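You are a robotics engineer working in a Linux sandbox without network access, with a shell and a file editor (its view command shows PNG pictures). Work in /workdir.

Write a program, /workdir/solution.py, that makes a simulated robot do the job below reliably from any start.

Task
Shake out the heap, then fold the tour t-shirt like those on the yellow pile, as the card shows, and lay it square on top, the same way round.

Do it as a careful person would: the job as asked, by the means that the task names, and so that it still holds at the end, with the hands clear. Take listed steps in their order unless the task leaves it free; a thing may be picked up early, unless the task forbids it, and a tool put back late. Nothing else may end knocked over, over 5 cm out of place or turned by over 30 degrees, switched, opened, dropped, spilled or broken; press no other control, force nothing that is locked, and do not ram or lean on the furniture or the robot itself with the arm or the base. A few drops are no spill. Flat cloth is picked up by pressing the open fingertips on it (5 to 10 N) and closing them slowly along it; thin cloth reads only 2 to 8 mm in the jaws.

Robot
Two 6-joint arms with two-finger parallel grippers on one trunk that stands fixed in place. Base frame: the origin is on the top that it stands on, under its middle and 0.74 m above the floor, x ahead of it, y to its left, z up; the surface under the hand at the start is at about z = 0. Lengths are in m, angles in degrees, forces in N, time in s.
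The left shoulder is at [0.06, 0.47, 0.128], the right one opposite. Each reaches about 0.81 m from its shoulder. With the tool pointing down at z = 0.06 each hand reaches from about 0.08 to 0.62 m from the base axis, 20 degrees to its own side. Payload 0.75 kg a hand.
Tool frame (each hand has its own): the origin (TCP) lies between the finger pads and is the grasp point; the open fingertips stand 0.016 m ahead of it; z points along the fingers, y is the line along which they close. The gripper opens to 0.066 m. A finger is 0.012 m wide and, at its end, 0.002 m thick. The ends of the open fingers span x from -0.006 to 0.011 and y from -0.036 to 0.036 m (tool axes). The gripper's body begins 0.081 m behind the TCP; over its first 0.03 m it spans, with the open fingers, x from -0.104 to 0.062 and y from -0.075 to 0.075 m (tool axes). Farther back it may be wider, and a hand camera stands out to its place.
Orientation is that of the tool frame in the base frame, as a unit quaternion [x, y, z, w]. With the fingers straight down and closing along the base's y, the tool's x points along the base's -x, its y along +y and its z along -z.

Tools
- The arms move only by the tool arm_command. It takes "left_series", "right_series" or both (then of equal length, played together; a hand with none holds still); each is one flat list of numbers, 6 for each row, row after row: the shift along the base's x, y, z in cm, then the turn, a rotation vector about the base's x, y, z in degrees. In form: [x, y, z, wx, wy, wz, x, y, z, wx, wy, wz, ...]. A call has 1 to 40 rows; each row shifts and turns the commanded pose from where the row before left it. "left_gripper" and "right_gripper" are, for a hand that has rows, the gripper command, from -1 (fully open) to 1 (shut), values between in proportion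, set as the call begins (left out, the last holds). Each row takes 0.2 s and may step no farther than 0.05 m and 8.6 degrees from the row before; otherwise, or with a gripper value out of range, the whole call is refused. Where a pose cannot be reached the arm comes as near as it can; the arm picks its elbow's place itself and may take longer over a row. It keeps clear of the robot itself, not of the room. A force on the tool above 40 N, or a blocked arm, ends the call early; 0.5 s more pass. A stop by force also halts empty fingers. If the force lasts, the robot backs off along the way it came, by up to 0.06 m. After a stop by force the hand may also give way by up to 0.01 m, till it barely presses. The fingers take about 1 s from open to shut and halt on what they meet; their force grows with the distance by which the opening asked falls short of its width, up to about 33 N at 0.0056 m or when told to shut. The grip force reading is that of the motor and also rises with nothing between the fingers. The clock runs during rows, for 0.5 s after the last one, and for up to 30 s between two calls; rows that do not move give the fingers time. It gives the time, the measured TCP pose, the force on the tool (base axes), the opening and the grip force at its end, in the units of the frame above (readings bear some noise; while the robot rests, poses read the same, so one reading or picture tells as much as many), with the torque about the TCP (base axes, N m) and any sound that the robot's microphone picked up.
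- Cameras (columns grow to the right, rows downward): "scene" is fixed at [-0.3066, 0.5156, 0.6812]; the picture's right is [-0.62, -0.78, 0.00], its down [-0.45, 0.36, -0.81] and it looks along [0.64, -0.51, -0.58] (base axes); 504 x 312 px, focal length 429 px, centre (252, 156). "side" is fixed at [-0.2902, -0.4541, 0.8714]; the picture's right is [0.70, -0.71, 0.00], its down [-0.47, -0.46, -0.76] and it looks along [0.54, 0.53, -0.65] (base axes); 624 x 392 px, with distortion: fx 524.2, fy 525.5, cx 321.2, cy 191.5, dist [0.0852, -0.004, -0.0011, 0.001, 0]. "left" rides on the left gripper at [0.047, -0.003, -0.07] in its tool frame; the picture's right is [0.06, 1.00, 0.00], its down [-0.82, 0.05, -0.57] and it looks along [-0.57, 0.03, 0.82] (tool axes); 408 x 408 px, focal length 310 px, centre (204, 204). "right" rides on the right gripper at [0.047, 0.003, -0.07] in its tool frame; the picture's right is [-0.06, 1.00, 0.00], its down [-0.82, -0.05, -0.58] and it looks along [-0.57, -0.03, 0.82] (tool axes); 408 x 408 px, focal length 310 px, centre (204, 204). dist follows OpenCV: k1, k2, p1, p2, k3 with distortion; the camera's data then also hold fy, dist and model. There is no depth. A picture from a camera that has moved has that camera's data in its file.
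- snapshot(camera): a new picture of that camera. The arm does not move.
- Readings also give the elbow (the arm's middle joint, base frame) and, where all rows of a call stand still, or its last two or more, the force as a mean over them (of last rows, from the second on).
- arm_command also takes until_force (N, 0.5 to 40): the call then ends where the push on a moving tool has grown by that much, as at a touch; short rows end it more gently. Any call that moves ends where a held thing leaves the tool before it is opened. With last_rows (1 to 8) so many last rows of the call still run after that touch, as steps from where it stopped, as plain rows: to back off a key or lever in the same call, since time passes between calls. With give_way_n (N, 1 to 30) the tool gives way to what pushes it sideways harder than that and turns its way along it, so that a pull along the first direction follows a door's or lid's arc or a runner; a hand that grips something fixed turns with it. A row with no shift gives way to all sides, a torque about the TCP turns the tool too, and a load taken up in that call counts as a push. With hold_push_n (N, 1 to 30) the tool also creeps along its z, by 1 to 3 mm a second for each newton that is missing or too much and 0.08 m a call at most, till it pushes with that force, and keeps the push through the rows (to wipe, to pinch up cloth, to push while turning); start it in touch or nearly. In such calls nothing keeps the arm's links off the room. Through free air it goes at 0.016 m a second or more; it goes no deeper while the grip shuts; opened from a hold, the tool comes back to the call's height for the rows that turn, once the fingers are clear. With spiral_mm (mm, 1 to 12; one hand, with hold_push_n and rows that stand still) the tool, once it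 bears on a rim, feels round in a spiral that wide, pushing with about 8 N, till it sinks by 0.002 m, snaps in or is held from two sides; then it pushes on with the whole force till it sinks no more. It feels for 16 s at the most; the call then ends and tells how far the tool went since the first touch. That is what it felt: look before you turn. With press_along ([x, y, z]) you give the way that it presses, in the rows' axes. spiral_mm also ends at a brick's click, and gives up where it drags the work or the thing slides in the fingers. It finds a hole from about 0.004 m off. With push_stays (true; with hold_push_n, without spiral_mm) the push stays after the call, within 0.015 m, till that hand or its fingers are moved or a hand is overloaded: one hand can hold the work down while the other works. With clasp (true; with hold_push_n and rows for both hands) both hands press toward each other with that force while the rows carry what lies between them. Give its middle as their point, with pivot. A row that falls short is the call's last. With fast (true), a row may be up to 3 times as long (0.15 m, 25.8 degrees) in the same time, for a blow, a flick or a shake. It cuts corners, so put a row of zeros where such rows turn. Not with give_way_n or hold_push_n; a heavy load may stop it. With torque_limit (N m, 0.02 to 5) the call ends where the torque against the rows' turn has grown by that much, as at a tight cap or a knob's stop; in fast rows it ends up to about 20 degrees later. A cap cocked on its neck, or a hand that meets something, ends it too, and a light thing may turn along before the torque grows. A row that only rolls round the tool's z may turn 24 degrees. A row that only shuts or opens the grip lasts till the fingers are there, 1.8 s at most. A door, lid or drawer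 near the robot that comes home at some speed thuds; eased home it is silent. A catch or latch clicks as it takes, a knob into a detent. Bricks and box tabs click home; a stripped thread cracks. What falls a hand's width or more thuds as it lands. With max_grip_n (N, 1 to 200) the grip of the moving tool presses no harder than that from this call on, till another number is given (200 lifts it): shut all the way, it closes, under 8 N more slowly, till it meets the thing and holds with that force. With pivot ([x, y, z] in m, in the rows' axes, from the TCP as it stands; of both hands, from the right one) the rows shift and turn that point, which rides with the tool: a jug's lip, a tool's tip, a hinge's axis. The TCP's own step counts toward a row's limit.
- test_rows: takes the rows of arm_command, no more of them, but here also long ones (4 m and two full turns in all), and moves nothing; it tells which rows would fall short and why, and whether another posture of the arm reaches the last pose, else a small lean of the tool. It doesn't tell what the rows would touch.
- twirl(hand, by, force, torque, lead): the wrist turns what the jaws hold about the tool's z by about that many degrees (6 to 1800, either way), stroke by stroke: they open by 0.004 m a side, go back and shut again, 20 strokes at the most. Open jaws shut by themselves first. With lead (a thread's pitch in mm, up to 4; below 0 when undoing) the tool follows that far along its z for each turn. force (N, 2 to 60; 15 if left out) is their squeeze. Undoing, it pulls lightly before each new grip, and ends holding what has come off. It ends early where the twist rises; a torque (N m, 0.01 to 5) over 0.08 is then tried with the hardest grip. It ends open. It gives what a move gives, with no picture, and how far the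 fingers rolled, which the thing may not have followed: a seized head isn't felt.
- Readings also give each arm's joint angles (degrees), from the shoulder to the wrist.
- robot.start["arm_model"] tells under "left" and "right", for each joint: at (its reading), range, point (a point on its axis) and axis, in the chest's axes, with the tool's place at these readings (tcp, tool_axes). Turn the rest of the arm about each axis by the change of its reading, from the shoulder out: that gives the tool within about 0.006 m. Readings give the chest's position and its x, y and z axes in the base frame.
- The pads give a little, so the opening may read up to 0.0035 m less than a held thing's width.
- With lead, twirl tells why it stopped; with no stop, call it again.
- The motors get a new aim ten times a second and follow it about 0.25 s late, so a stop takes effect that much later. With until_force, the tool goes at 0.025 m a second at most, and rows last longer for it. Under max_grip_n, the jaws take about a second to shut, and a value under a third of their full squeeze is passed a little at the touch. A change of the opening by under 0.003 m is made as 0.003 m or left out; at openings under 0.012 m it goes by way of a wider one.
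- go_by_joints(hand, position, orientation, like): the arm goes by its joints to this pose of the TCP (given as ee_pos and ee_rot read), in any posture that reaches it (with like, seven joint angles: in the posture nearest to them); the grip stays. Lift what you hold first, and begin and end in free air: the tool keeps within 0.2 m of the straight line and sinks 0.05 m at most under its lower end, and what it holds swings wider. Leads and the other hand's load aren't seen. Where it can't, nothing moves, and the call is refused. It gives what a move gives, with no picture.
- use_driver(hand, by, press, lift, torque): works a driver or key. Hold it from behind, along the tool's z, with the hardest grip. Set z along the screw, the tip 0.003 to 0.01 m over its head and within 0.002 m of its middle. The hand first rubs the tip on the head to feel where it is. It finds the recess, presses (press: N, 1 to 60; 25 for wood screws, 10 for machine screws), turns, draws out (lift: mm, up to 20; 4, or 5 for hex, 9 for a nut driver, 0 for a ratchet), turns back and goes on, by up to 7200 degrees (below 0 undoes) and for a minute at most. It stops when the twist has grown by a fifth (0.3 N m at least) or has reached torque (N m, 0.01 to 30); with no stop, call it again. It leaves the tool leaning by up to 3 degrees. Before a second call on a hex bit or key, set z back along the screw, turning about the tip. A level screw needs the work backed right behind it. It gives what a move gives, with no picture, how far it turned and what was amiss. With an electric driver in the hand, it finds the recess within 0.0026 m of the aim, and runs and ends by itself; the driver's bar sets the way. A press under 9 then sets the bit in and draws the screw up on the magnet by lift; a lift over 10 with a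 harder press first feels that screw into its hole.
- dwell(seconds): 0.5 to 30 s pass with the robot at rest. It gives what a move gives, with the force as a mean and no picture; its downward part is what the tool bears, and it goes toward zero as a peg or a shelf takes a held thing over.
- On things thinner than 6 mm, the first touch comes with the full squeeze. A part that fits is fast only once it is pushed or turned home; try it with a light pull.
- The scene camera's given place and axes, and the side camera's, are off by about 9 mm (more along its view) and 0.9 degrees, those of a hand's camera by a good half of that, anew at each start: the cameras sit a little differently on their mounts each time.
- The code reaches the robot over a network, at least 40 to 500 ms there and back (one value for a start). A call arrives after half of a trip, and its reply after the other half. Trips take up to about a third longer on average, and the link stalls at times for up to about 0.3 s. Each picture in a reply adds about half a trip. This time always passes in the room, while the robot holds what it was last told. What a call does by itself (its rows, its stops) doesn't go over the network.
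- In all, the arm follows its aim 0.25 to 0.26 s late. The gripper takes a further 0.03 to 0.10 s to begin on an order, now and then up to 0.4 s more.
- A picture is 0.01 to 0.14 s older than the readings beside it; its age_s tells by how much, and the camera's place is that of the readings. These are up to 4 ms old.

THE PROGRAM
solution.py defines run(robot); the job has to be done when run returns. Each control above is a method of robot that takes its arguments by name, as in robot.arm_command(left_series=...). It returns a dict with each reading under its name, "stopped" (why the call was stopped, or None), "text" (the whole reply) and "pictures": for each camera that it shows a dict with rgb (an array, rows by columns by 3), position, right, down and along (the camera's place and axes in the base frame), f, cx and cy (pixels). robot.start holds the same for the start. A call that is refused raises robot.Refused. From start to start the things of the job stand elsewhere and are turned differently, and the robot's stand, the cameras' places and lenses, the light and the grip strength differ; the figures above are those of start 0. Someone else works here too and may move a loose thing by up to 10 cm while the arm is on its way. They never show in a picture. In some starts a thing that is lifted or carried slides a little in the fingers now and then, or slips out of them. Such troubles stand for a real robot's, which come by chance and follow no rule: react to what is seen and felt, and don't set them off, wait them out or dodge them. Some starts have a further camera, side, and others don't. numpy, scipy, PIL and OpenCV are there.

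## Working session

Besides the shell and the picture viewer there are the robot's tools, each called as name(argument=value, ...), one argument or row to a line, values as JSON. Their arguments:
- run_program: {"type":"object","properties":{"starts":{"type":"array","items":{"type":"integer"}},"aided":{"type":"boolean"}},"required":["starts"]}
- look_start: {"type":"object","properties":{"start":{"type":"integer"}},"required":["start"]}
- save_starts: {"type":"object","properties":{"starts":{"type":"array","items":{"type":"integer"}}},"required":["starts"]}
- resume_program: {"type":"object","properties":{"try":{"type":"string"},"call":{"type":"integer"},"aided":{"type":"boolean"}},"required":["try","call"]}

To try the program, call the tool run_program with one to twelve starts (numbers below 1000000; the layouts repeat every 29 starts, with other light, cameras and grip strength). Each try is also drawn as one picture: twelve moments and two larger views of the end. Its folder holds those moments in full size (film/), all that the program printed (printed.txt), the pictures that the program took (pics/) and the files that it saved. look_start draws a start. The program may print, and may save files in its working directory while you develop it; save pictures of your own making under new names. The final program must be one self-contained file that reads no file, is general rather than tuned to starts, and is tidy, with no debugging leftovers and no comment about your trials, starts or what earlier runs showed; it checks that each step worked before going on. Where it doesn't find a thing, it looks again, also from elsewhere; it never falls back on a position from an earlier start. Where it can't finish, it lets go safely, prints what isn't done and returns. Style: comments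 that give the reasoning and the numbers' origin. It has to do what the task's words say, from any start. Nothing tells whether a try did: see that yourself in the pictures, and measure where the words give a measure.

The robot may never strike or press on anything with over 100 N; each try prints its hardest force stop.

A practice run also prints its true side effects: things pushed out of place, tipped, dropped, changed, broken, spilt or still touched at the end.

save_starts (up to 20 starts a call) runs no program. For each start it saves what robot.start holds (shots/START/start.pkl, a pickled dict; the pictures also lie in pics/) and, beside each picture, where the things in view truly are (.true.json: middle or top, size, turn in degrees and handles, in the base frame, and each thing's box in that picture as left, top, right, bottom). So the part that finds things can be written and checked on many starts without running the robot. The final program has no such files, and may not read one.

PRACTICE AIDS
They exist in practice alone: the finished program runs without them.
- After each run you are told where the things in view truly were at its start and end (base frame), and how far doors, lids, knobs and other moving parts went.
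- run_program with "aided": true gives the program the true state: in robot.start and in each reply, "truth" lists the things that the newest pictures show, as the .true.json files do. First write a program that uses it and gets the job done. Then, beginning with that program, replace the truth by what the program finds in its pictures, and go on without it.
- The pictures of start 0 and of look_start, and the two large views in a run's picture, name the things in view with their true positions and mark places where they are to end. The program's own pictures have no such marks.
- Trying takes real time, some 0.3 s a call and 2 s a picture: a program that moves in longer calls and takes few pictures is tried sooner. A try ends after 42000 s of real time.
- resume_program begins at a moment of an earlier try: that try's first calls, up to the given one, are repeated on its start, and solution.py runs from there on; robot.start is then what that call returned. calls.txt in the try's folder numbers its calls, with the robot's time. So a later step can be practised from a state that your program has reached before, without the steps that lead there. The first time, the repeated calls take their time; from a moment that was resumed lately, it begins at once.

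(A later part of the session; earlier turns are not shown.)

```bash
        if max(abs(pile.width - old.width), abs(pile.length - old.length)) > 0.01:
            pile.width, pile.length = old.width, old.length
            pile.lie = Lie(old.lie.origin + (label - old.label)[:2], old.lie.way)
        self.table = Table(pile, self.table.top)
        self.arms.room = self.table.room

    def print_near(self, xy):
        """Pictures of a place, and the middle of the print that they show there, or None."""
        pictures = []
        for picture in self.views_of(xy):
            pictures.append(picture)
            label = Pile.find_label(self.eyes, pictures)
            if label is not None:
                break
        return pictures, label

    def shirt_in(self, pictures, z=0.003):
        top = self.eyes.top(pictures, z)
''')
a=s.index('    def look(self):'); b=s.index('    def look_past_right_hand')
s=s[:a]+'''    def look(self, z=0.003):
        """Let go and look from above at the shirt, whose edges lie at about the height z."""
        if self.last_look[0] is not self.arms.reply:
            self.hands.let_go()
            self.arms.move().to(LOOK).run({h: FULL_OPENING for h in HANDS})
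            self.last_look = self.arms.reply, self.eyes.snap(*HANDS)
        return self.shirt_in(self.last_look[1], z)

'''+s[b:]
s=s.replace('''        """Look at each place from two sides, and from two more if need be."""
        for xy in places:
            pictures = []
            for picture in self.views_of(xy):
                pictures.append(picture)
                try:
                    return Pile(self.eyes, pictures)
                except Trouble:
                    continue
''','''        """Look at each place from two sides, and from two more if need be."""
        for xy in places:
            pictures = []
            for picture in self.views_of(xy):
                pictures.append(picture)
                try:
                    pile = Pile(self.eyes, pictures)
                except Trouble:
                    continue
                if 0.8 * SHIRT_LENGTH < 2 * pile.length < 1.2 * SHIRT_LENGTH:
                    return pile
''')
open('70_job.py','w').write(s)

s=open('50_table.py').read()
s=s.replace('''        self.height = self.label[2]
''','''        if self.label is None:
            raise Trouble("the pile's print is not seen")
        self.height = self.label[2]
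''').replace('''        if not 0.8 * SHIRT_LENGTH < 2 * self.length < 1.2 * SHIRT_LENGTH:
            raise Trouble("the pile is not seen whole")
''','').replace('''        if max(map(sum, groups), default=0) < 2:
            raise Trouble("the pile is not found")
        return meeting(max(groups, key=sum))
''','''        return meeting(max(groups, key=sum)) if max(map(sum, groups), default=0) > 1 else None
''').replace('at which most sight lines to a print meet."""','at which most sight lines to a print meet, or None."""').replace('''        self.pile = pile
        free''','''        self.pile, self.top = pile, top
        free''')
open('50_table.py','w').write(s)
EOF
cat > 74_fold.py <<'EOF'
# ----------------------------------------------------------------- folding

TAPER = 0.020       # each side is folded in this much more at the hem, where a narrow flap would spring back
SIDE_LOOP = {"right": -0.005, "left": 0.01}   # cloth that a fold's rounding takes up
STRIP_EDGE, BUNDLE_EDGE = 0.005, 0.01       # the heights at which the folded edges are seen
FOLD_LEAN = 45      # fingers that point back lay the cloth that they hold down forward
HEM_SHORT = 0.008   # the hem is to end this far below the collar, so that it can't show
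HEM_GRIP = 0.032
COLLAR_Y = 0.11     # the right hand can pinch the bundle upright up to here
DRAG_HEIGHT, DRAG_LOSS = 0.2, 0.074     # dragged from so high, the sagging strip spans so much less than its length
HEM_SIDES, HEM_THICK, HEM_END, HEM_SWEEP = (-1, 1), 0.002, 0.03, (0.03, 0.0)


def retried(step, tries=3):
    """Run a step, which looks for itself where to pinch, again as long as its pinch misses."""
    for k in range(tries - 1):
        try:
            return step(k)
        except Missed:
            continue
    return step(tries - 1)


class Folder:
    """Folds the flat shirt as the card shows: the sides with the sleeves in, then the hem to the collar."""

    def __init__(self, job):
        self.job, self.arms, self.hands = job, job.arms, job.hands
        self.half = job.table.pile.width / 2

    def half_at(self, v):
        """Half the width that the strip is to have so far from the hem."""
        return self.half - TAPER * (1 - v / 0.455)

    def fold_side(self, guess, side):
        """Take hem corner and sleeve tip, draw them out, and carry them in an arc to their mirror images in the fold."""
        hands, seen = self.hands, Spread(self.job.look(), guess)
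        lie = seen.lie
        if min(seen.showing[h, side] for h in HANDS) < 0.2:
            raise Trouble("a corner of the shirt does not show")
        hands.pinch({h: seen.spot(h, side, lie.way) for h in HANDS})
        first, ways, normal = {}, {}, unit((0.455, -TAPER))
        for hand in HANDS:
            # The tip that is seen lies 5 mm inside the pattern's, as the cloth's corners are rounded.
            due = CORNER[hand] - 0.005 * OUTWARD[hand]
            first[hand] = hands.held[hand] + lie.place(due * (side, 1)) - seen.tips[hand, side]
            inner = due - CORNER_GRIP * OUTWARD[hand]
            mirrored = inner - normal * (2 * (inner - (self.half_at(0), 0)) @ normal - SIDE_LOOP[hand])
            ways[hand] = lie.place(mirrored * (side, 1)) - first[hand]
        move = self.arms.move()
        for angle in np.linspace(0, np.pi, 10):
            # A half circle would be 0.5 of the way high; a lower arc leaves slack, so the body is not dragged.
            made = (1 - np.cos(angle)) / 2
            move.to({h: hands.carrying(h, first[h] + made * way, 0.012 + 0.004 * made + 0.36 * length(way) * np.sin(angle),
                                       -2 * made * hands.skew(h, lie.way), -unit(way) * FOLD_LEAN * made)
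                     for h, way in ways.items()}, rows=1 if angle else 2)
        move.run()
        hands.check(*HANDS)
        return lie

    def fold_sides(self, lie):
        """The near side goes first: drawing it out takes up what slack the laying has left."""
        near = retried(lambda _: self.fold_side(lie, -1))
        seen = Spread(self.job.look(), near)
        u, v = seen.lie.local(seen.patch.points).T
        if any(abs(np.min(u[abs(v - at_v) < 0.04], initial=0) + self.half_at(at_v)) > 0.04 for at_v in (0.1, 0.25, 0.4)):
            raise Trouble("the first side is not folded along its line")
        return retried(lambda _: self.fold_side(seen.lie, 1))

    def strip(self, way):
        """The shirt with both sides in; its upper half will show, and its lower half has to fit under that."""
        strip = Oblong(self.job.look(STRIP_EDGE), way)
        spare = 2 * self.half - strip.widths
        if abs(strip.length - SHIRT_LENGTH) > 0.025 or abs(spare[5:].min()) > 0.016 or spare.min() < -0.016 or spare[5:].max() > 0.04:
            raise Trouble("the sides are not folded to the pile's width")
        return strip

    def collar_goal(self, lie):
        """Where along the strip the collar is to be drawn: toward the right arm, as far as the pile allows."""
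        table = self.job.table
        v = SHIRT_LENGTH - (lie.place((0, SHIRT_LENGTH))[1] - COLLAR_Y) / lie.axes[1, 1]
        across = np.linspace(-self.half, self.half, 9)
        while v < SHIRT_LENGTH / 2 and sample(table.space, lie.place(
                np.c_[across, np.full(9, v - table.pile.length - 0.012)])).min() < 0:
            v += 0.005
        return v

    def collar_found(self, strip, guess):
        """The middle of the strip's collar end after it has been dragged, as the fixed cameras see it."""
        edge = strip.lie.local(strip.patch.edge) - (0, strip.length)
        end = Outline(edge[edge[:, 1] > -0.08][::2], (strip.patch.normals @ strip.lie.axes)[edge[:, 1] > -0.08][::2])
        patch = self.job.shirt_in(self.job.eyes.snap(*self.job.eyes.fixed), STRIP_EDGE + 0.002)
        found = end.refined(guess, patch)
        return found.origin if end.agreement(found, patch).mean() > 0.2 else guess.origin

    def fold_hem(self, way):
        """Draw the strip back by its hem till the right hand can reach the collar, then fold it in half."""
        hands, strip = self.hands, self.strip(way)
        lie, across = strip.lie, strip.widths[0] / 2 - 0.026
        spots = {h: edge_spot(lie.place((side * across, strip.ends_at(side * across)[0])), lie.way + 180, HEM_GRIP, HEM_THICK)
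                 for h, side in zip(HANDS, HEM_SIDES)}
        hands.pinch(spots)

        def pair(v, z, leans=(0.0, 0.0)):
            return hands.pair(lie.place((0, v)), lie.way - 90 * HEM_SIDES[0], 2 * across, z, leans=leans)

        top = self.collar_goal(lie)
        back = top - (strip.length - HEM_GRIP) + DRAG_LOSS
        move = self.arms.move().to(pair(0.01, 0.06), CALM).to(pair(0.3 * back, 0.85 * DRAG_HEIGHT), CALM)
        move.to(pair(back, DRAG_HEIGHT), CALM).run()
        hands.check(*HANDS)
        # The dragged strip lies along the line from the hands to the collar, where v begins from now on.
        collar = self.collar_found(strip, Lie(lie.place((0, top)), lie.way))
        lie = Lie(collar, heading(collar - lie.place((0, back))))
        fold, last = -strip.length / 2, -HEM_SHORT - HEM_GRIP
        leans = np.array([backward_lean(h, at(lie.place((side * across, last)), HEM_END), lie.way, FOLD_LEAN)
                          for h, side in zip(HANDS, HEM_SIDES)])
        move = self.arms.move().to(pair(fold, 0.185), CALM)
        for angle in np.linspace(0, np.pi / 2, 8)[1:]:
            # The powers flatten the quarter circle, which leaves slack, so the fold is not dragged.
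            move.to(pair(fold + (last - fold) * np.sin(angle)**1.3, HEM_END + (0.185 - HEM_END) * np.cos(angle)**1.3,
                         leans * np.sin(angle)), rows=1)
        move.run()
        hands.check(*HANDS)
        hands.let_go(sweep=at(HEM_SWEEP[0] * lie.axes[:, 1], HEM_SWEEP[1]) if HEM_SWEEP else None)
        return lie.way
EOF
cat > 76_stack.py <<'EOF'
# ---------------------------------------------------------------- stacking

BUNDLE_U = 0.062        # the bundle is held beside the collar, so far from its middle line
BUNDLE_GRIPS = (0.04, 0.05, 0.056)
BOTH_HALVES = 0.005     # the jaws read up to 4.5 mm on the shoulder alone, and 6.5 mm or more with the hem
STACK_THICK, STACK_END, STACK_SWEEP, STACK_LEAN = 0.004, 0.03, None, 45


class Stacker:
    """Lays the folded shirt on the pile, and checks how it lies there."""

    def __init__(self, job):
        self.job, self.arms, self.hands = job, job.arms, job.hands
        self.size = self.grip = None

    def lift(self, collar, sides, height):
        """Pinch both halves at the collar end, whose middle is the origin of the lie, and lift the bundle."""
        hands, pile, hanging = self.hands, self.job.table.pile, self.size - self.grip
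        spots = {h: edge_spot(collar.place((side * BUNDLE_U, 0)), collar.way, self.grip, STACK_THICK, height)
                 for h, side in zip(HANDS, sides)}
        hands.pinch(bound_for(spots, {h: pile.lie.place((side * BUNDLE_U, 0.07)) for h, side in zip(HANDS, (-1, 1))}))
        if min(map(self.arms.width, HANDS)) < BOTH_HALVES:
            raise Missed("a hand has the shoulder without the hem")
        move = self.arms.move()
        for v, z in ((0.0, 0.05), (-0.35, 0.7 * hanging), (-0.7, hanging + 0.09 - height)):
            move.to(hands.pair(collar.place((0, v * hanging - self.grip / 2)), collar.way - 90 * sides[0],
                               2 * BUNDLE_U, height + z), CALM)
        return move

    def lay(self, move):
        """Set the hanging bundle down fold first and go on toward the pile's collar, which brings the print up."""
        hands, pile, hanging = self.hands, self.job.table.pile, self.size - self.grip
        # Setting the fold down a little too far back leaves the last bit to be drawn straight.
        first, last = -self.size / 2 - 0.015, self.size / 2 - self.grip

        def over_pile(v, z, lean=STACK_LEAN):
            return hands.pair(pile.lie.place((0, v)), pile.lie.way + 90, 2 * BUNDLE_U, pile.height + z,
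                              leans=-lean * pile.lie.axes[:, 1])

        if pile.lie.local(move.last["left"][:2])[0] < -2 * BUNDLE_U:
            move.to(over_pile(0.08, hanging + 0.06, 0), CALM)       # round the cameras' post
        move.to(over_pile(first, hanging + 0.04), CALM).run()
        hands.check(*HANDS)
        self.hanging()
        move = self.arms.move().to(over_pile(first, hanging - 0.012), rows=2)
        for made in np.linspace(0, 1, 9)[1:]:
            move.to(over_pile(first + made * (last - first), STACK_END + (hanging - 0.012 - STACK_END) * (1 - made)**0.9),
                    rows=1)
        move.run()
        hands.check(*HANDS)
        hands.let_go(sweep=at(STACK_SWEEP[0] * pile.lie.axes[:, 1], STACK_SWEEP[1]) if STACK_SWEEP else None)

    def hanging(self):
        pass

    def stack(self, way, tried):
        """Carry the bundle from the table to the pile, with a deeper pinch for each one that was tried in vain."""
        bundle, pile = Oblong(self.job.look(BUNDLE_EDGE), way), self.job.table.pile
        if abs(bundle.length - pile.length) > 0.025 or abs(bundle.widths.max() - pile.width) > 0.02:
            raise Trouble("the folded shirt is not of the pile's size")
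        self.size, self.grip = np.mean([bundle.ends_at(side * BUNDLE_U)[1] for side in (1, -1)]), BUNDLE_GRIPS[tried]
        self.job.check_pile()
        self.lay(self.lift(Lie(bundle.lie.place((0, self.size)), bundle.lie.way), (1, -1), 0.0))

    def misses(self):
        """How the shirt lies on the pile: its print's offset from the pile's own, and by how much it sticks out."""
        pile = self.job.table.pile
        pictures, label = self.job.print_near(pile.lie.origin)
        if label is None:
            raise Trouble("the print does not show on top")
        u, v = pile.lie.local(self.job.eyes.top(pictures, (label[2] + pile.height) / 2).cloth_at(label).points).T
        return np.r_[pile.lie.local(label[:2]) - pile.lie.local(pile.label[:2]), label[2] - pile.height,
                     -u.min() - pile.width / 2, u.max() - pile.width / 2, -v.min() - pile.length / 2, v.max() - pile.length / 2]

    def lay_again(self, offset):
        """Lift the bundle off the pile, where it lies by an offset, and lay it down anew."""
        pile = self.job.table.pile
        # Both fingertips have to land on the pile, or one of them would push it.
        edge = min(pile.length / 2 + offset[1], pile.length / 2 - 0.014)
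        size, self.size = self.size, self.size - (pile.length / 2 + offset[1] - edge)
        move = self.lift(Lie(pile.lie.place((offset[0], edge)), pile.lie.way), (-1, 1), pile.height)
        self.grip, self.size = self.grip + size - self.size, size
        self.lay(move)
EOF
cd ../dev; cat fake.py
```

```text
"""Fake robot round the stand-in cloth."""
from lib import *
from cloth import Cloth,raster,normals,PAT
from scipy.spatial.transform import Slerp
class Refused(Exception): pass
def box(c,R,h):
    v=np.array([[i,j,k] for i in(-1,1) for j in(-1,1) for k in(-1,1)])*h@R.T+c
    return v,np.array([[0,1,3],[0,3,2],[4,6,7],[4,7,5],[0,4,5],[0,5,1],[2,3,7],[2,7,6],[0,2,6],[0,6,4],[1,5,7],[1,7,3]])
def rod(a,b,r):
    z=unit(b-a); x=unit(np.cross(z,[.3,.1,1.01])); return box((a+b)/2,np.c_[x,np.cross(z,x),z],[r,r,length(b-a)/2])
def things(n):
    d={}
    for f in sorted(glob.glob(f'/workdir/shots/{n}/pics/*.true.json')):
        for t in json.load(open(f))['things']:
            k=t['name']
            if k not in d or (k.startswith('folded') and t['centre'][2]>d[k]['centre'][2]): d[k]=t
    r=np.random.default_rng(n)
    if 'folding card' not in d: d['folding card']=dict(name='folding card',centre=[r.uniform(.59,.64),r.uniform(-.13,.06),.133] if n!=22 else [-.4,0,.133],yaw=r.uniform(-100,-80))
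    return d
def segdist(a,b,c,d):
    t=np.linspace(0,1,7)[:,None]; p=a+(b-a)*t; r=p-c; e=d-c; return length(r-np.clip(r@e/(e@e+1e-12),0,1)[:,None]*e).min()
class Fake:
    Refused=Refused
    def __init__(s,n,seed=0,aided=True,side=True,film=False,flat=None,miss=0,**kw):
        s.rng=rng=np.random.default_rng(seed*100+n); s.st=st=pickle.load(open(f'/workdir/shots/{n}/start.pkl','rb')); s.th=things(n); s.aided=aided; s.miss=miss
        s.c=c=kw.get("cloth") or Cloth(**kw); s.t=0; s.lat=.15; s.warn={}; s.grabs=[]; s.film=[] if film else None; s.tf=0
        p=s.th['folded tour t-shirt']; s.pile=np.array(p['centre'][:2]),p['yaw']; k=s.th['folding card']; s.card=np.array(k['centre'][:2]),k['yaw']
        c.BOX.np[:7]=[*s.pile[0],*toward(p['yaw'])[:2],.10-.012,.115-.012,.04-.012]
        s.cmd={h:(np.array(st[h+'_ee_pos']),Rotation.from_quat(st[h+'_ee_rot']).as_matrix()) for h in HANDS}
        s.q={h:joints(h,*s.cmd[h]) for h in HANDS}; s.hist={h:[s.q[h]]*8 for h in HANDS}; s.w={h:.066 for h in HANDS}; s.wt=dict(s.w); s.pin={h:None for h in HANDS}; s.f={h:0 for h in HANDS}
        s.now={h:links(h,s.q[h]) for h in HANDS}
        g=cv2.resize(rng.normal(size=(60,700)).astype(np.float32),(1400,1400),interpolation=cv2.INTER_CUBIC); s.woodtex=1+.035*g.T
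        s.cast={k:np.exp(rng.normal(size=3)*.03)*rng.uniform(.8,1.15) for k in('left','right','scene','side')}
        s.cams=[k for k in st['pictures'] if side or k!='side']
        if flat is not None: c.flat(*flat); c.run(30)
        else:
            hc=np.array(s.th['tour t-shirt']['centre'][:2]); c.flat((0,0),rng.uniform(0,360),rng.choice([-1,1])); i=rng.integers(len(c.T)); c.x[:,:2]+=hc-c.x[c.T[i],:2].mean(0); bx=c.BOX.np[0]; c.BOX.np[0]=9
            tri,w,_=c.cast(np.r_[hc,1],np.r_[hc,-1]); now=(c.x[c.T[tri]]*w[...,None]).sum(1)
            for d,T in(((0,0,.55),1),((0,0,0),1.),((0,0,-.43),.8)):
                m=int(T*250); c.pins(tri,w,now,now+d,m); c.run(m); now=now+d
            c.NC.np[1]=0; c.run(150); c.x[:,:2]+=hc-c.x[:,:2].mean(0); c.BOX.np[0]=bx
        s.start=s.reply(); s.start['pictures']={k:s.picture(k) for k in s.cams}
    def truth(s):
        c=s.c; x=c.x.astype(float); m=np.zeros((400,400),np.uint8)
        for t in np.round((x[c.T][...,:2]-x[:,:2].mean(0))*500+200).astype(np.int32): cv2.fillConvexPoly(m,t,1)
        return [dict(name='tour t-shirt',centre=x.mean(0).tolist(),top_z=x[:,2].max(),own_corners=x[c.corners].tolist(),neck=x[c.neckv].mean(0).tolist(),lies_open=m.sum()*4e-6/(c.area/c.layers))]+[s.th[k] for k in('folded tour t-shirt','folding card')]
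    def reply(s):
        r={'time_s':round(s.t,1),'stopped':None,'text':'','pictures':{},'left_joint angles':[0]*7,'right_joint angles':[0]*7}
        for h in HANDS:
            _,_,p,R=s.now[h]; r[h+'_ee_pos']=p.tolist(); r[h+'_ee_rot']=Rotation.from_matrix(R).as_quat().tolist(); r[h+'_force']=[0,0,s.f[h]]
            r[h+'_width']=max(s.w[h],0 if s.pin[h] is None else .002); r[h+'_gripper_force']=25. if s.w[h]<.001 else 0.
        if s.aided: r['truth']=s.truth()
        return r
    def note(s,k,v):
        if v>s.warn.get(k,(0,))[0]: s.warn[k]=(round(float(v),3),round(s.t,1))
    def caps(s,h):
        e,w,p,R=s.now[h]; L=lambda *v:p+R@v
        return [(SHOULDER[h],e,.04),(e,w,.035),(w,L(0,0,-.11),.04),(L(0,-.055,-.1),L(0,.055,-.1),.022),(L(.045,0,-.075),L(-.085,0,-.1),.02),(L(0,0,-.07),L(0,0,-.01),.012)]
    def check(s):
        C={h:s.caps(h) for h in HANDS}; R=rz(s.card[1])
        for h in HANDS:
            for i,(a,b,r) in enumerate(C[h]):
                if i: s.note(h+' post',r+.025-segdist(a,b,np.zeros(3),UP)); s.note(h+' table',r-min(a[2],b[2]))
                if i>2: s.note(h+' own base',r+.07-segdist(a,b,SHOULDER[h]*[1,1,0],SHOULDER[h]))
                p=(np.linspace(a,b,4)-at(s.card[0],0))@R; d=np.c_[abs(p[:,0])-.21,(abs(p[:,1])-.0965*(1-p[:,2]/.265))*.94,p[:,2]-.265]; s.note(h+' card',r-length(np.maximum(d,0)).min())
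        for a,b,r in C['left'][1:]:
            for c,d,q in C['right'][1:]: s.note('arms',r+q-segdist(a,b,c,d))
    def grab(s,h):
        _,_,p,R=s.now[h]; w=s.w[h]; c=s.c; got=[]
        for x in(-.003,.007):
            for y in(-1,1): got.append(c.cast(p+R@[x,y*w/2,-.03],p+R@[x,y*w/2,TIP+.003])[:2])
            got.append(c.cast(p+R@[x,-w/2,.006],p+R@[x,w/2,.006])[:2])
        if sum(len(g[0]) for g in got)==0 or p[2]<.03:
            for x in(-.003,.007):
                for y in np.linspace(0,1,8)[::-1]:
                    g=[c.cast(p+R@[x,k*y*w/2,-.03],p+R@[x,k*y*w/2,TIP+.003])[:2] for k in(-1,1)]
                    if sum(len(a[0]) for a in g):
                        if y<1: got+=g
                        break
        tri=np.concatenate([g[0] for g in got])[:60]; W=np.vstack([g[1] for g in got])[:60]
        if len(tri):
            u=(c.uv[c.T[tri]]*W[...,None]).sum(1); from scipy.cluster.hierarchy import fclusterdata
            g=fclusterdata(np.vstack([u,u[:1]]),.06,'distance')[:-1]; s.grabs.append('%s%s'%(h[0].upper(),''.join('(%d,%d)'%tuple(u[g==k].mean(0)*100) for k in set(g))))
        if len(tri) and s.rng.random()>=s.miss: s.pin[h]=[tri,W,((c.x[c.T[tri]]*W[...,None]).sum(1)-p)@R,w]
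    def pinpos(s,h):
        tri,W,l,w0=s.pin[h]; _,_,p,R=s.now[h]; k=s.w[h]/w0; k2=.15+.85*k
        q=np.c_[l[:,0],l[:,1]*k2,TIP-.002+(l[:,2]-TIP+.002)*(.7+.3*k)]@R.T+p; q[:,2]=np.maximum(q[:,2],.002); return q
    def step(s,aim=None):
        c=s.c; old={h:s.pinpos(h) for h in HANDS if s.pin[h]}
        for h in HANDS:
            s.hist[h]=s.hist[h][1:]+[aim[h] if aim and h in aim else s.hist[h][-1]]; s.q[h]=s.q[h]+(s.hist[h][0]-s.q[h])*.18
            e,w,p,R=links(h,s.q[h]); s.w[h]+=np.clip(s.wt[h]-s.w[h],-.00132,.00132); low=(p+fingertips(R,s.w[h]))[:,2].min()
            s.f[h]=max(-low,0)*1700; s.note(h+' force',s.f[h]-20); s.now[h]=e,w,p+UP*max(-low,0),R
            if s.pin[h] and s.wt[h]>.004 and s.w[h]>.012: s.pin[h]=None; s.damp=12
        H=[h for h in HANDS if s.pin[h]]
        if H: c.pins(np.concatenate([s.pin[h][0] for h in H]),np.vstack([s.pin[h][1] for h in H]),np.vstack([old[h] for h in H]),np.vstack([s.pinpos(h) for h in H]),5)
        else: c.NC.np[1]=0
        if len(H)==2:
            a,b=[(c.uv[c.T[s.pin[h][0]]]*s.pin[h][1][...,None]).sum(1) for h in H]; s.note('overstretch',length(s.now['left'][2]-s.now['right'][2])-length(a[:,None]-b).min()-.03)
        ob=[(np.zeros(3),UP,.025),(np.zeros(3),UP*.001,.05),(at(SHOULDER['left'],-.02),at(SHOULDER['left'],.03),.085)]+[k for h in HANDS for k in s.caps(h)[2:5]]
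        R=rz(s.card[1]); ob+=[(at(s.card[0],z)-R[:,0]*.18,at(s.card[0],z)+R[:,0]*.18,r) for z,r in((.02,.085),(.12,.05),(.2,.025))]
        for i,(a,b,r) in enumerate(ob): c.OB.np[i]=[*a,*(b-a),r,1/((b-a)@(b-a))]
        c.NC.np[2]=len(ob)
        if getattr(s,'damp',0)>0:
            s.damp-=1; v=c.V.np; v*=np.minimum(1,.12/(length(v)+1e-9))[:,None]; c.PR.np[5]=0
            if not H:
                for _ in range(4): c.run(1); v*=np.minimum(1,.12/(length(v)+1e-9))[:,None]
                c.run(1); s.t+=.02; s.awake=25; return
        if H or abs(c.V.np).mean()>.0015 or s.t<.1 or getattr(s,'awake',0)>0: c.run(5); s.awake=25 if H else getattr(s,'awake',0)-1
        s.t+=.02
        if s.film is not None and s.t>s.tf and(H or s.awake>0): s.tf=s.t+s.fdt; s.film.append(s.overview())
    fdt=1.0
    def overview(s):
        ims=[]
        for pos,look in(((.3,.1,1.25),(.3001,.1,0)),((-.8,.1,.55),(.3,.1,.25))):
            z=unit(np.subtract(look,pos)); x=np.array([0,-1.,0]); im=s.render(np.array(pos),np.c_[x,np.cross(z,x),z],300,120,85,240,170,None); ims.append(im[...,::-1].clip(0,255).astype(np.uint8))
        im=np.vstack(ims); cv2.putText(im,'%.1f'%s.t,(2,12),0,.45,(255,255,255),1); return im
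    def idle(s,T):
        for _ in range(round(T/.02)): s.step()
    def arm_command(s,fast=False,**k):
        rows={h:np.reshape(k[h+'_series'],(-1,6)) for h in HANDS if h+'_series' in k}; n={len(r) for r in rows.values()}
        if len(n)!=1 or not 1<=max(n)<=40: raise Refused('rows')
        for h,r in rows.items():
            if length(r[:,:3]).max()>5*(3 if fast else 1) or length(r[:,3:]).max()>8.6*(3 if fast else 1): raise Refused('step')
            if h+'_gripper' in k:
                if abs(k[h+'_gripper'])>1: raise Refused('grip')
                s.wt[h]=(1-k[h+'_gripper'])*.033
                if s.wt[h]<.004 and s.w[h]>.01 and not s.pin[h]: s.grab(h)
        for i in range(max(n)):
            a={h:s.hist[h][-1] for h in rows}; b={}
            for h,r in rows.items():
                s.cmd[h]=s.cmd[h][0]+r[i,:3]/100,turn(r[i,3:])@s.cmd[h][1]; q=joints(h,*s.cmd[h]); b[h]=np.clip(q,JOINT_LOW,JOINT_HIGH)
                s.note(h+' short',length(links(h,b[h])[2]-s.cmd[h][0])-.003); s.note(h+' limit',abs(b[h]-q).max()); s.note(h+' jump',abs(b[h]-a[h]).max()-45)
            for j in range(10): s.step({h:a[h]+(b[h]-a[h])*(j+1)/10 for h in rows})
            s.check()
        s.idle(.5); r=s.reply(); s.idle(s.lat); return r
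    def snapshot(s,camera):
        r={'pictures':{camera:s.picture(camera)}}
        if s.aided: r['truth']=s.truth()
        s.idle(s.lat*1.5); return r
    def picture(s,k):
        d=dict(s.st['pictures'][k]); d.pop('dist',None); d.pop('fy',None)
        if k in HANDS:
            _,_,p,R=s.now[k]; d['position']=p+R@MOUNT[k][0]; d['right'],d['down'],d['along']=(R@MOUNT[k][1]).T
        u,_,vt=np.linalg.svd(np.column_stack([d['right'],d['down'],d['along']])); h,w=d['rgb'].shape[:2]
        im=s.render(np.array(d['position']),u@vt,d['f'],d['cx'],d['cy'],w,h,k)
        d['rgb']=(blur(im*s.cast[k],.7)+s.rng.normal(size=im.shape)*1.5).clip(0,255).astype(np.uint8); return d
    def render(s,pos,R,f,cx,cy,w,h,cam):
        c=s.c; parts=[(c.x.astype(float),c.T)]; Rp=rz(s.pile[1]); Rc=rz(s.card[1]); C=at(s.card[0],0)
        parts.append(box(at(s.pile[0],.02),Rp,[.099,.115,.02]))
        parts.append((np.array([[i*.21,j*.0965,0 if j else .265] for j in(-1,0,1) for i in(-1,1)])@Rc.T+C,np.array([[0,1,3],[0,3,2],[2,3,5],[2,5,4]])))
        parts+=[rod(np.zeros(3),UP*.7,.018),rod(np.zeros(3),UP*.04,.042)]
        for k in HANDS:
            e,wr,p,A=s.now[k]; parts+=[rod(at(SHOULDER[k],0),at(SHOULDER[k],.1),.075),rod(SHOULDER[k],e,.03),rod(e,wr,.025)]
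            if k!=cam: parts+=[rod(wr,p-A[:,2]*.1,.03),box(p-A[:,2]*.1,A,[.025,.07,.018]),box(p+A@[-.02,0,-.095],A,[.08,.02,.018])]
            for y in(-1,1):
                o=max(s.w[k],.002)/2; parts.append((np.array([[-.004,y*o,TIP],[.008,y*o,TIP],[.016,y*o,-.05],[-.02,y*o,-.05],[0,y*(o+.025),-.05]])@A.T+p,np.array([[0,1,2],[0,2,3],[1,2,4],[0,1,4],[0,3,4]])))
        off=np.cumsum([0]+[len(v) for v,_ in parts]); X=np.vstack([v for v,_ in parts]); T=np.vstack([t+o for (_,t),o in zip(parts,off)]); kind=np.concatenate([[i]*len(t) for i,(_,t) in enumerate(parts)])
        p=(X-pos)@R; iz=np.where(p[:,2]>.005,1/np.maximum(p[:,2],.005),-1); ID,u,v,z=raster(p[:,:2]*f*abs(iz)[:,None]+[cx-.5,cy-.5],iz,T,w,h)
        yy,xx=np.mgrid[:h,:w]; d=np.dstack([(xx-cx+.5)/f,(yy-cy+.5)/f,np.ones((h,w))])@R.T; g=pos+d*(-pos[2]/np.minimum(d[...,2],-1e-4))[...,None]
        on=(g[...,0]>-.08)&(g[...,0]<.72)&(g[...,1]>-.85)&(g[...,1]<.55)
        im=np.where(on[...,None],cv2.remap(s.woodtex,((g[...,0]+.2)*900).astype(np.float32),((g[...,1]+.9)*900).astype(np.float32),1)[...,None]*[168,122,80],[95.,84,78])
        m=ID>=0; t=ID[m]; W=np.c_[1-u[m]-v[m],u[m],v[m]]; fn=normals(X,T); vn=np.zeros_like(X)
        for j in range(3): np.add.at(vn,c.T[:,j],fn[:len(c.T)])
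        k=kind[t]; col=np.tile([42.,40,40],(len(t),1)); n=fn[t]; cl=k==0; tc=c.T[t[cl]]; n[cl]=unit(unit((unit(vn)[tc]*W[cl,:,None]).sum(1))+.7*n[cl]); n*=-np.sign((n*d[m]).sum(1))[:,None]
        Y=np.array([198.,136,48]); col[k<2]=Y; col[k==2]=[215,205,200]
        def ink(sel,r,ok):
            i=np.nonzero(sel)[0]; col[i[ok&(r<.04)]]=[70,55,45]; col[i[ok&(r<.012)]]=[215,195,165]
        uv=(c.uv[tc]*W[cl,:,None]).sum(1); out=(fn[t[cl]]*d[m][cl]).sum(1)<0; ink(cl,length(uv-[0,c.pat['print_v']]),(c.TF[t[cl]]>0)&out); col[np.nonzero(cl)[0][~out]]*=1-.2*(c.layers-1)
        P=((X[T[t[k==1]]]*W[k==1,:,None]).sum(1)-at(s.pile[0],0))@Rp; ink(k==1,length(P[:,:2]-[0,-.032]),P[:,2]>.039)
        im[m]=col*(.5+.5*np.maximum(n@unit([.25,.3,.9]),0))[:,None]
        return im
```

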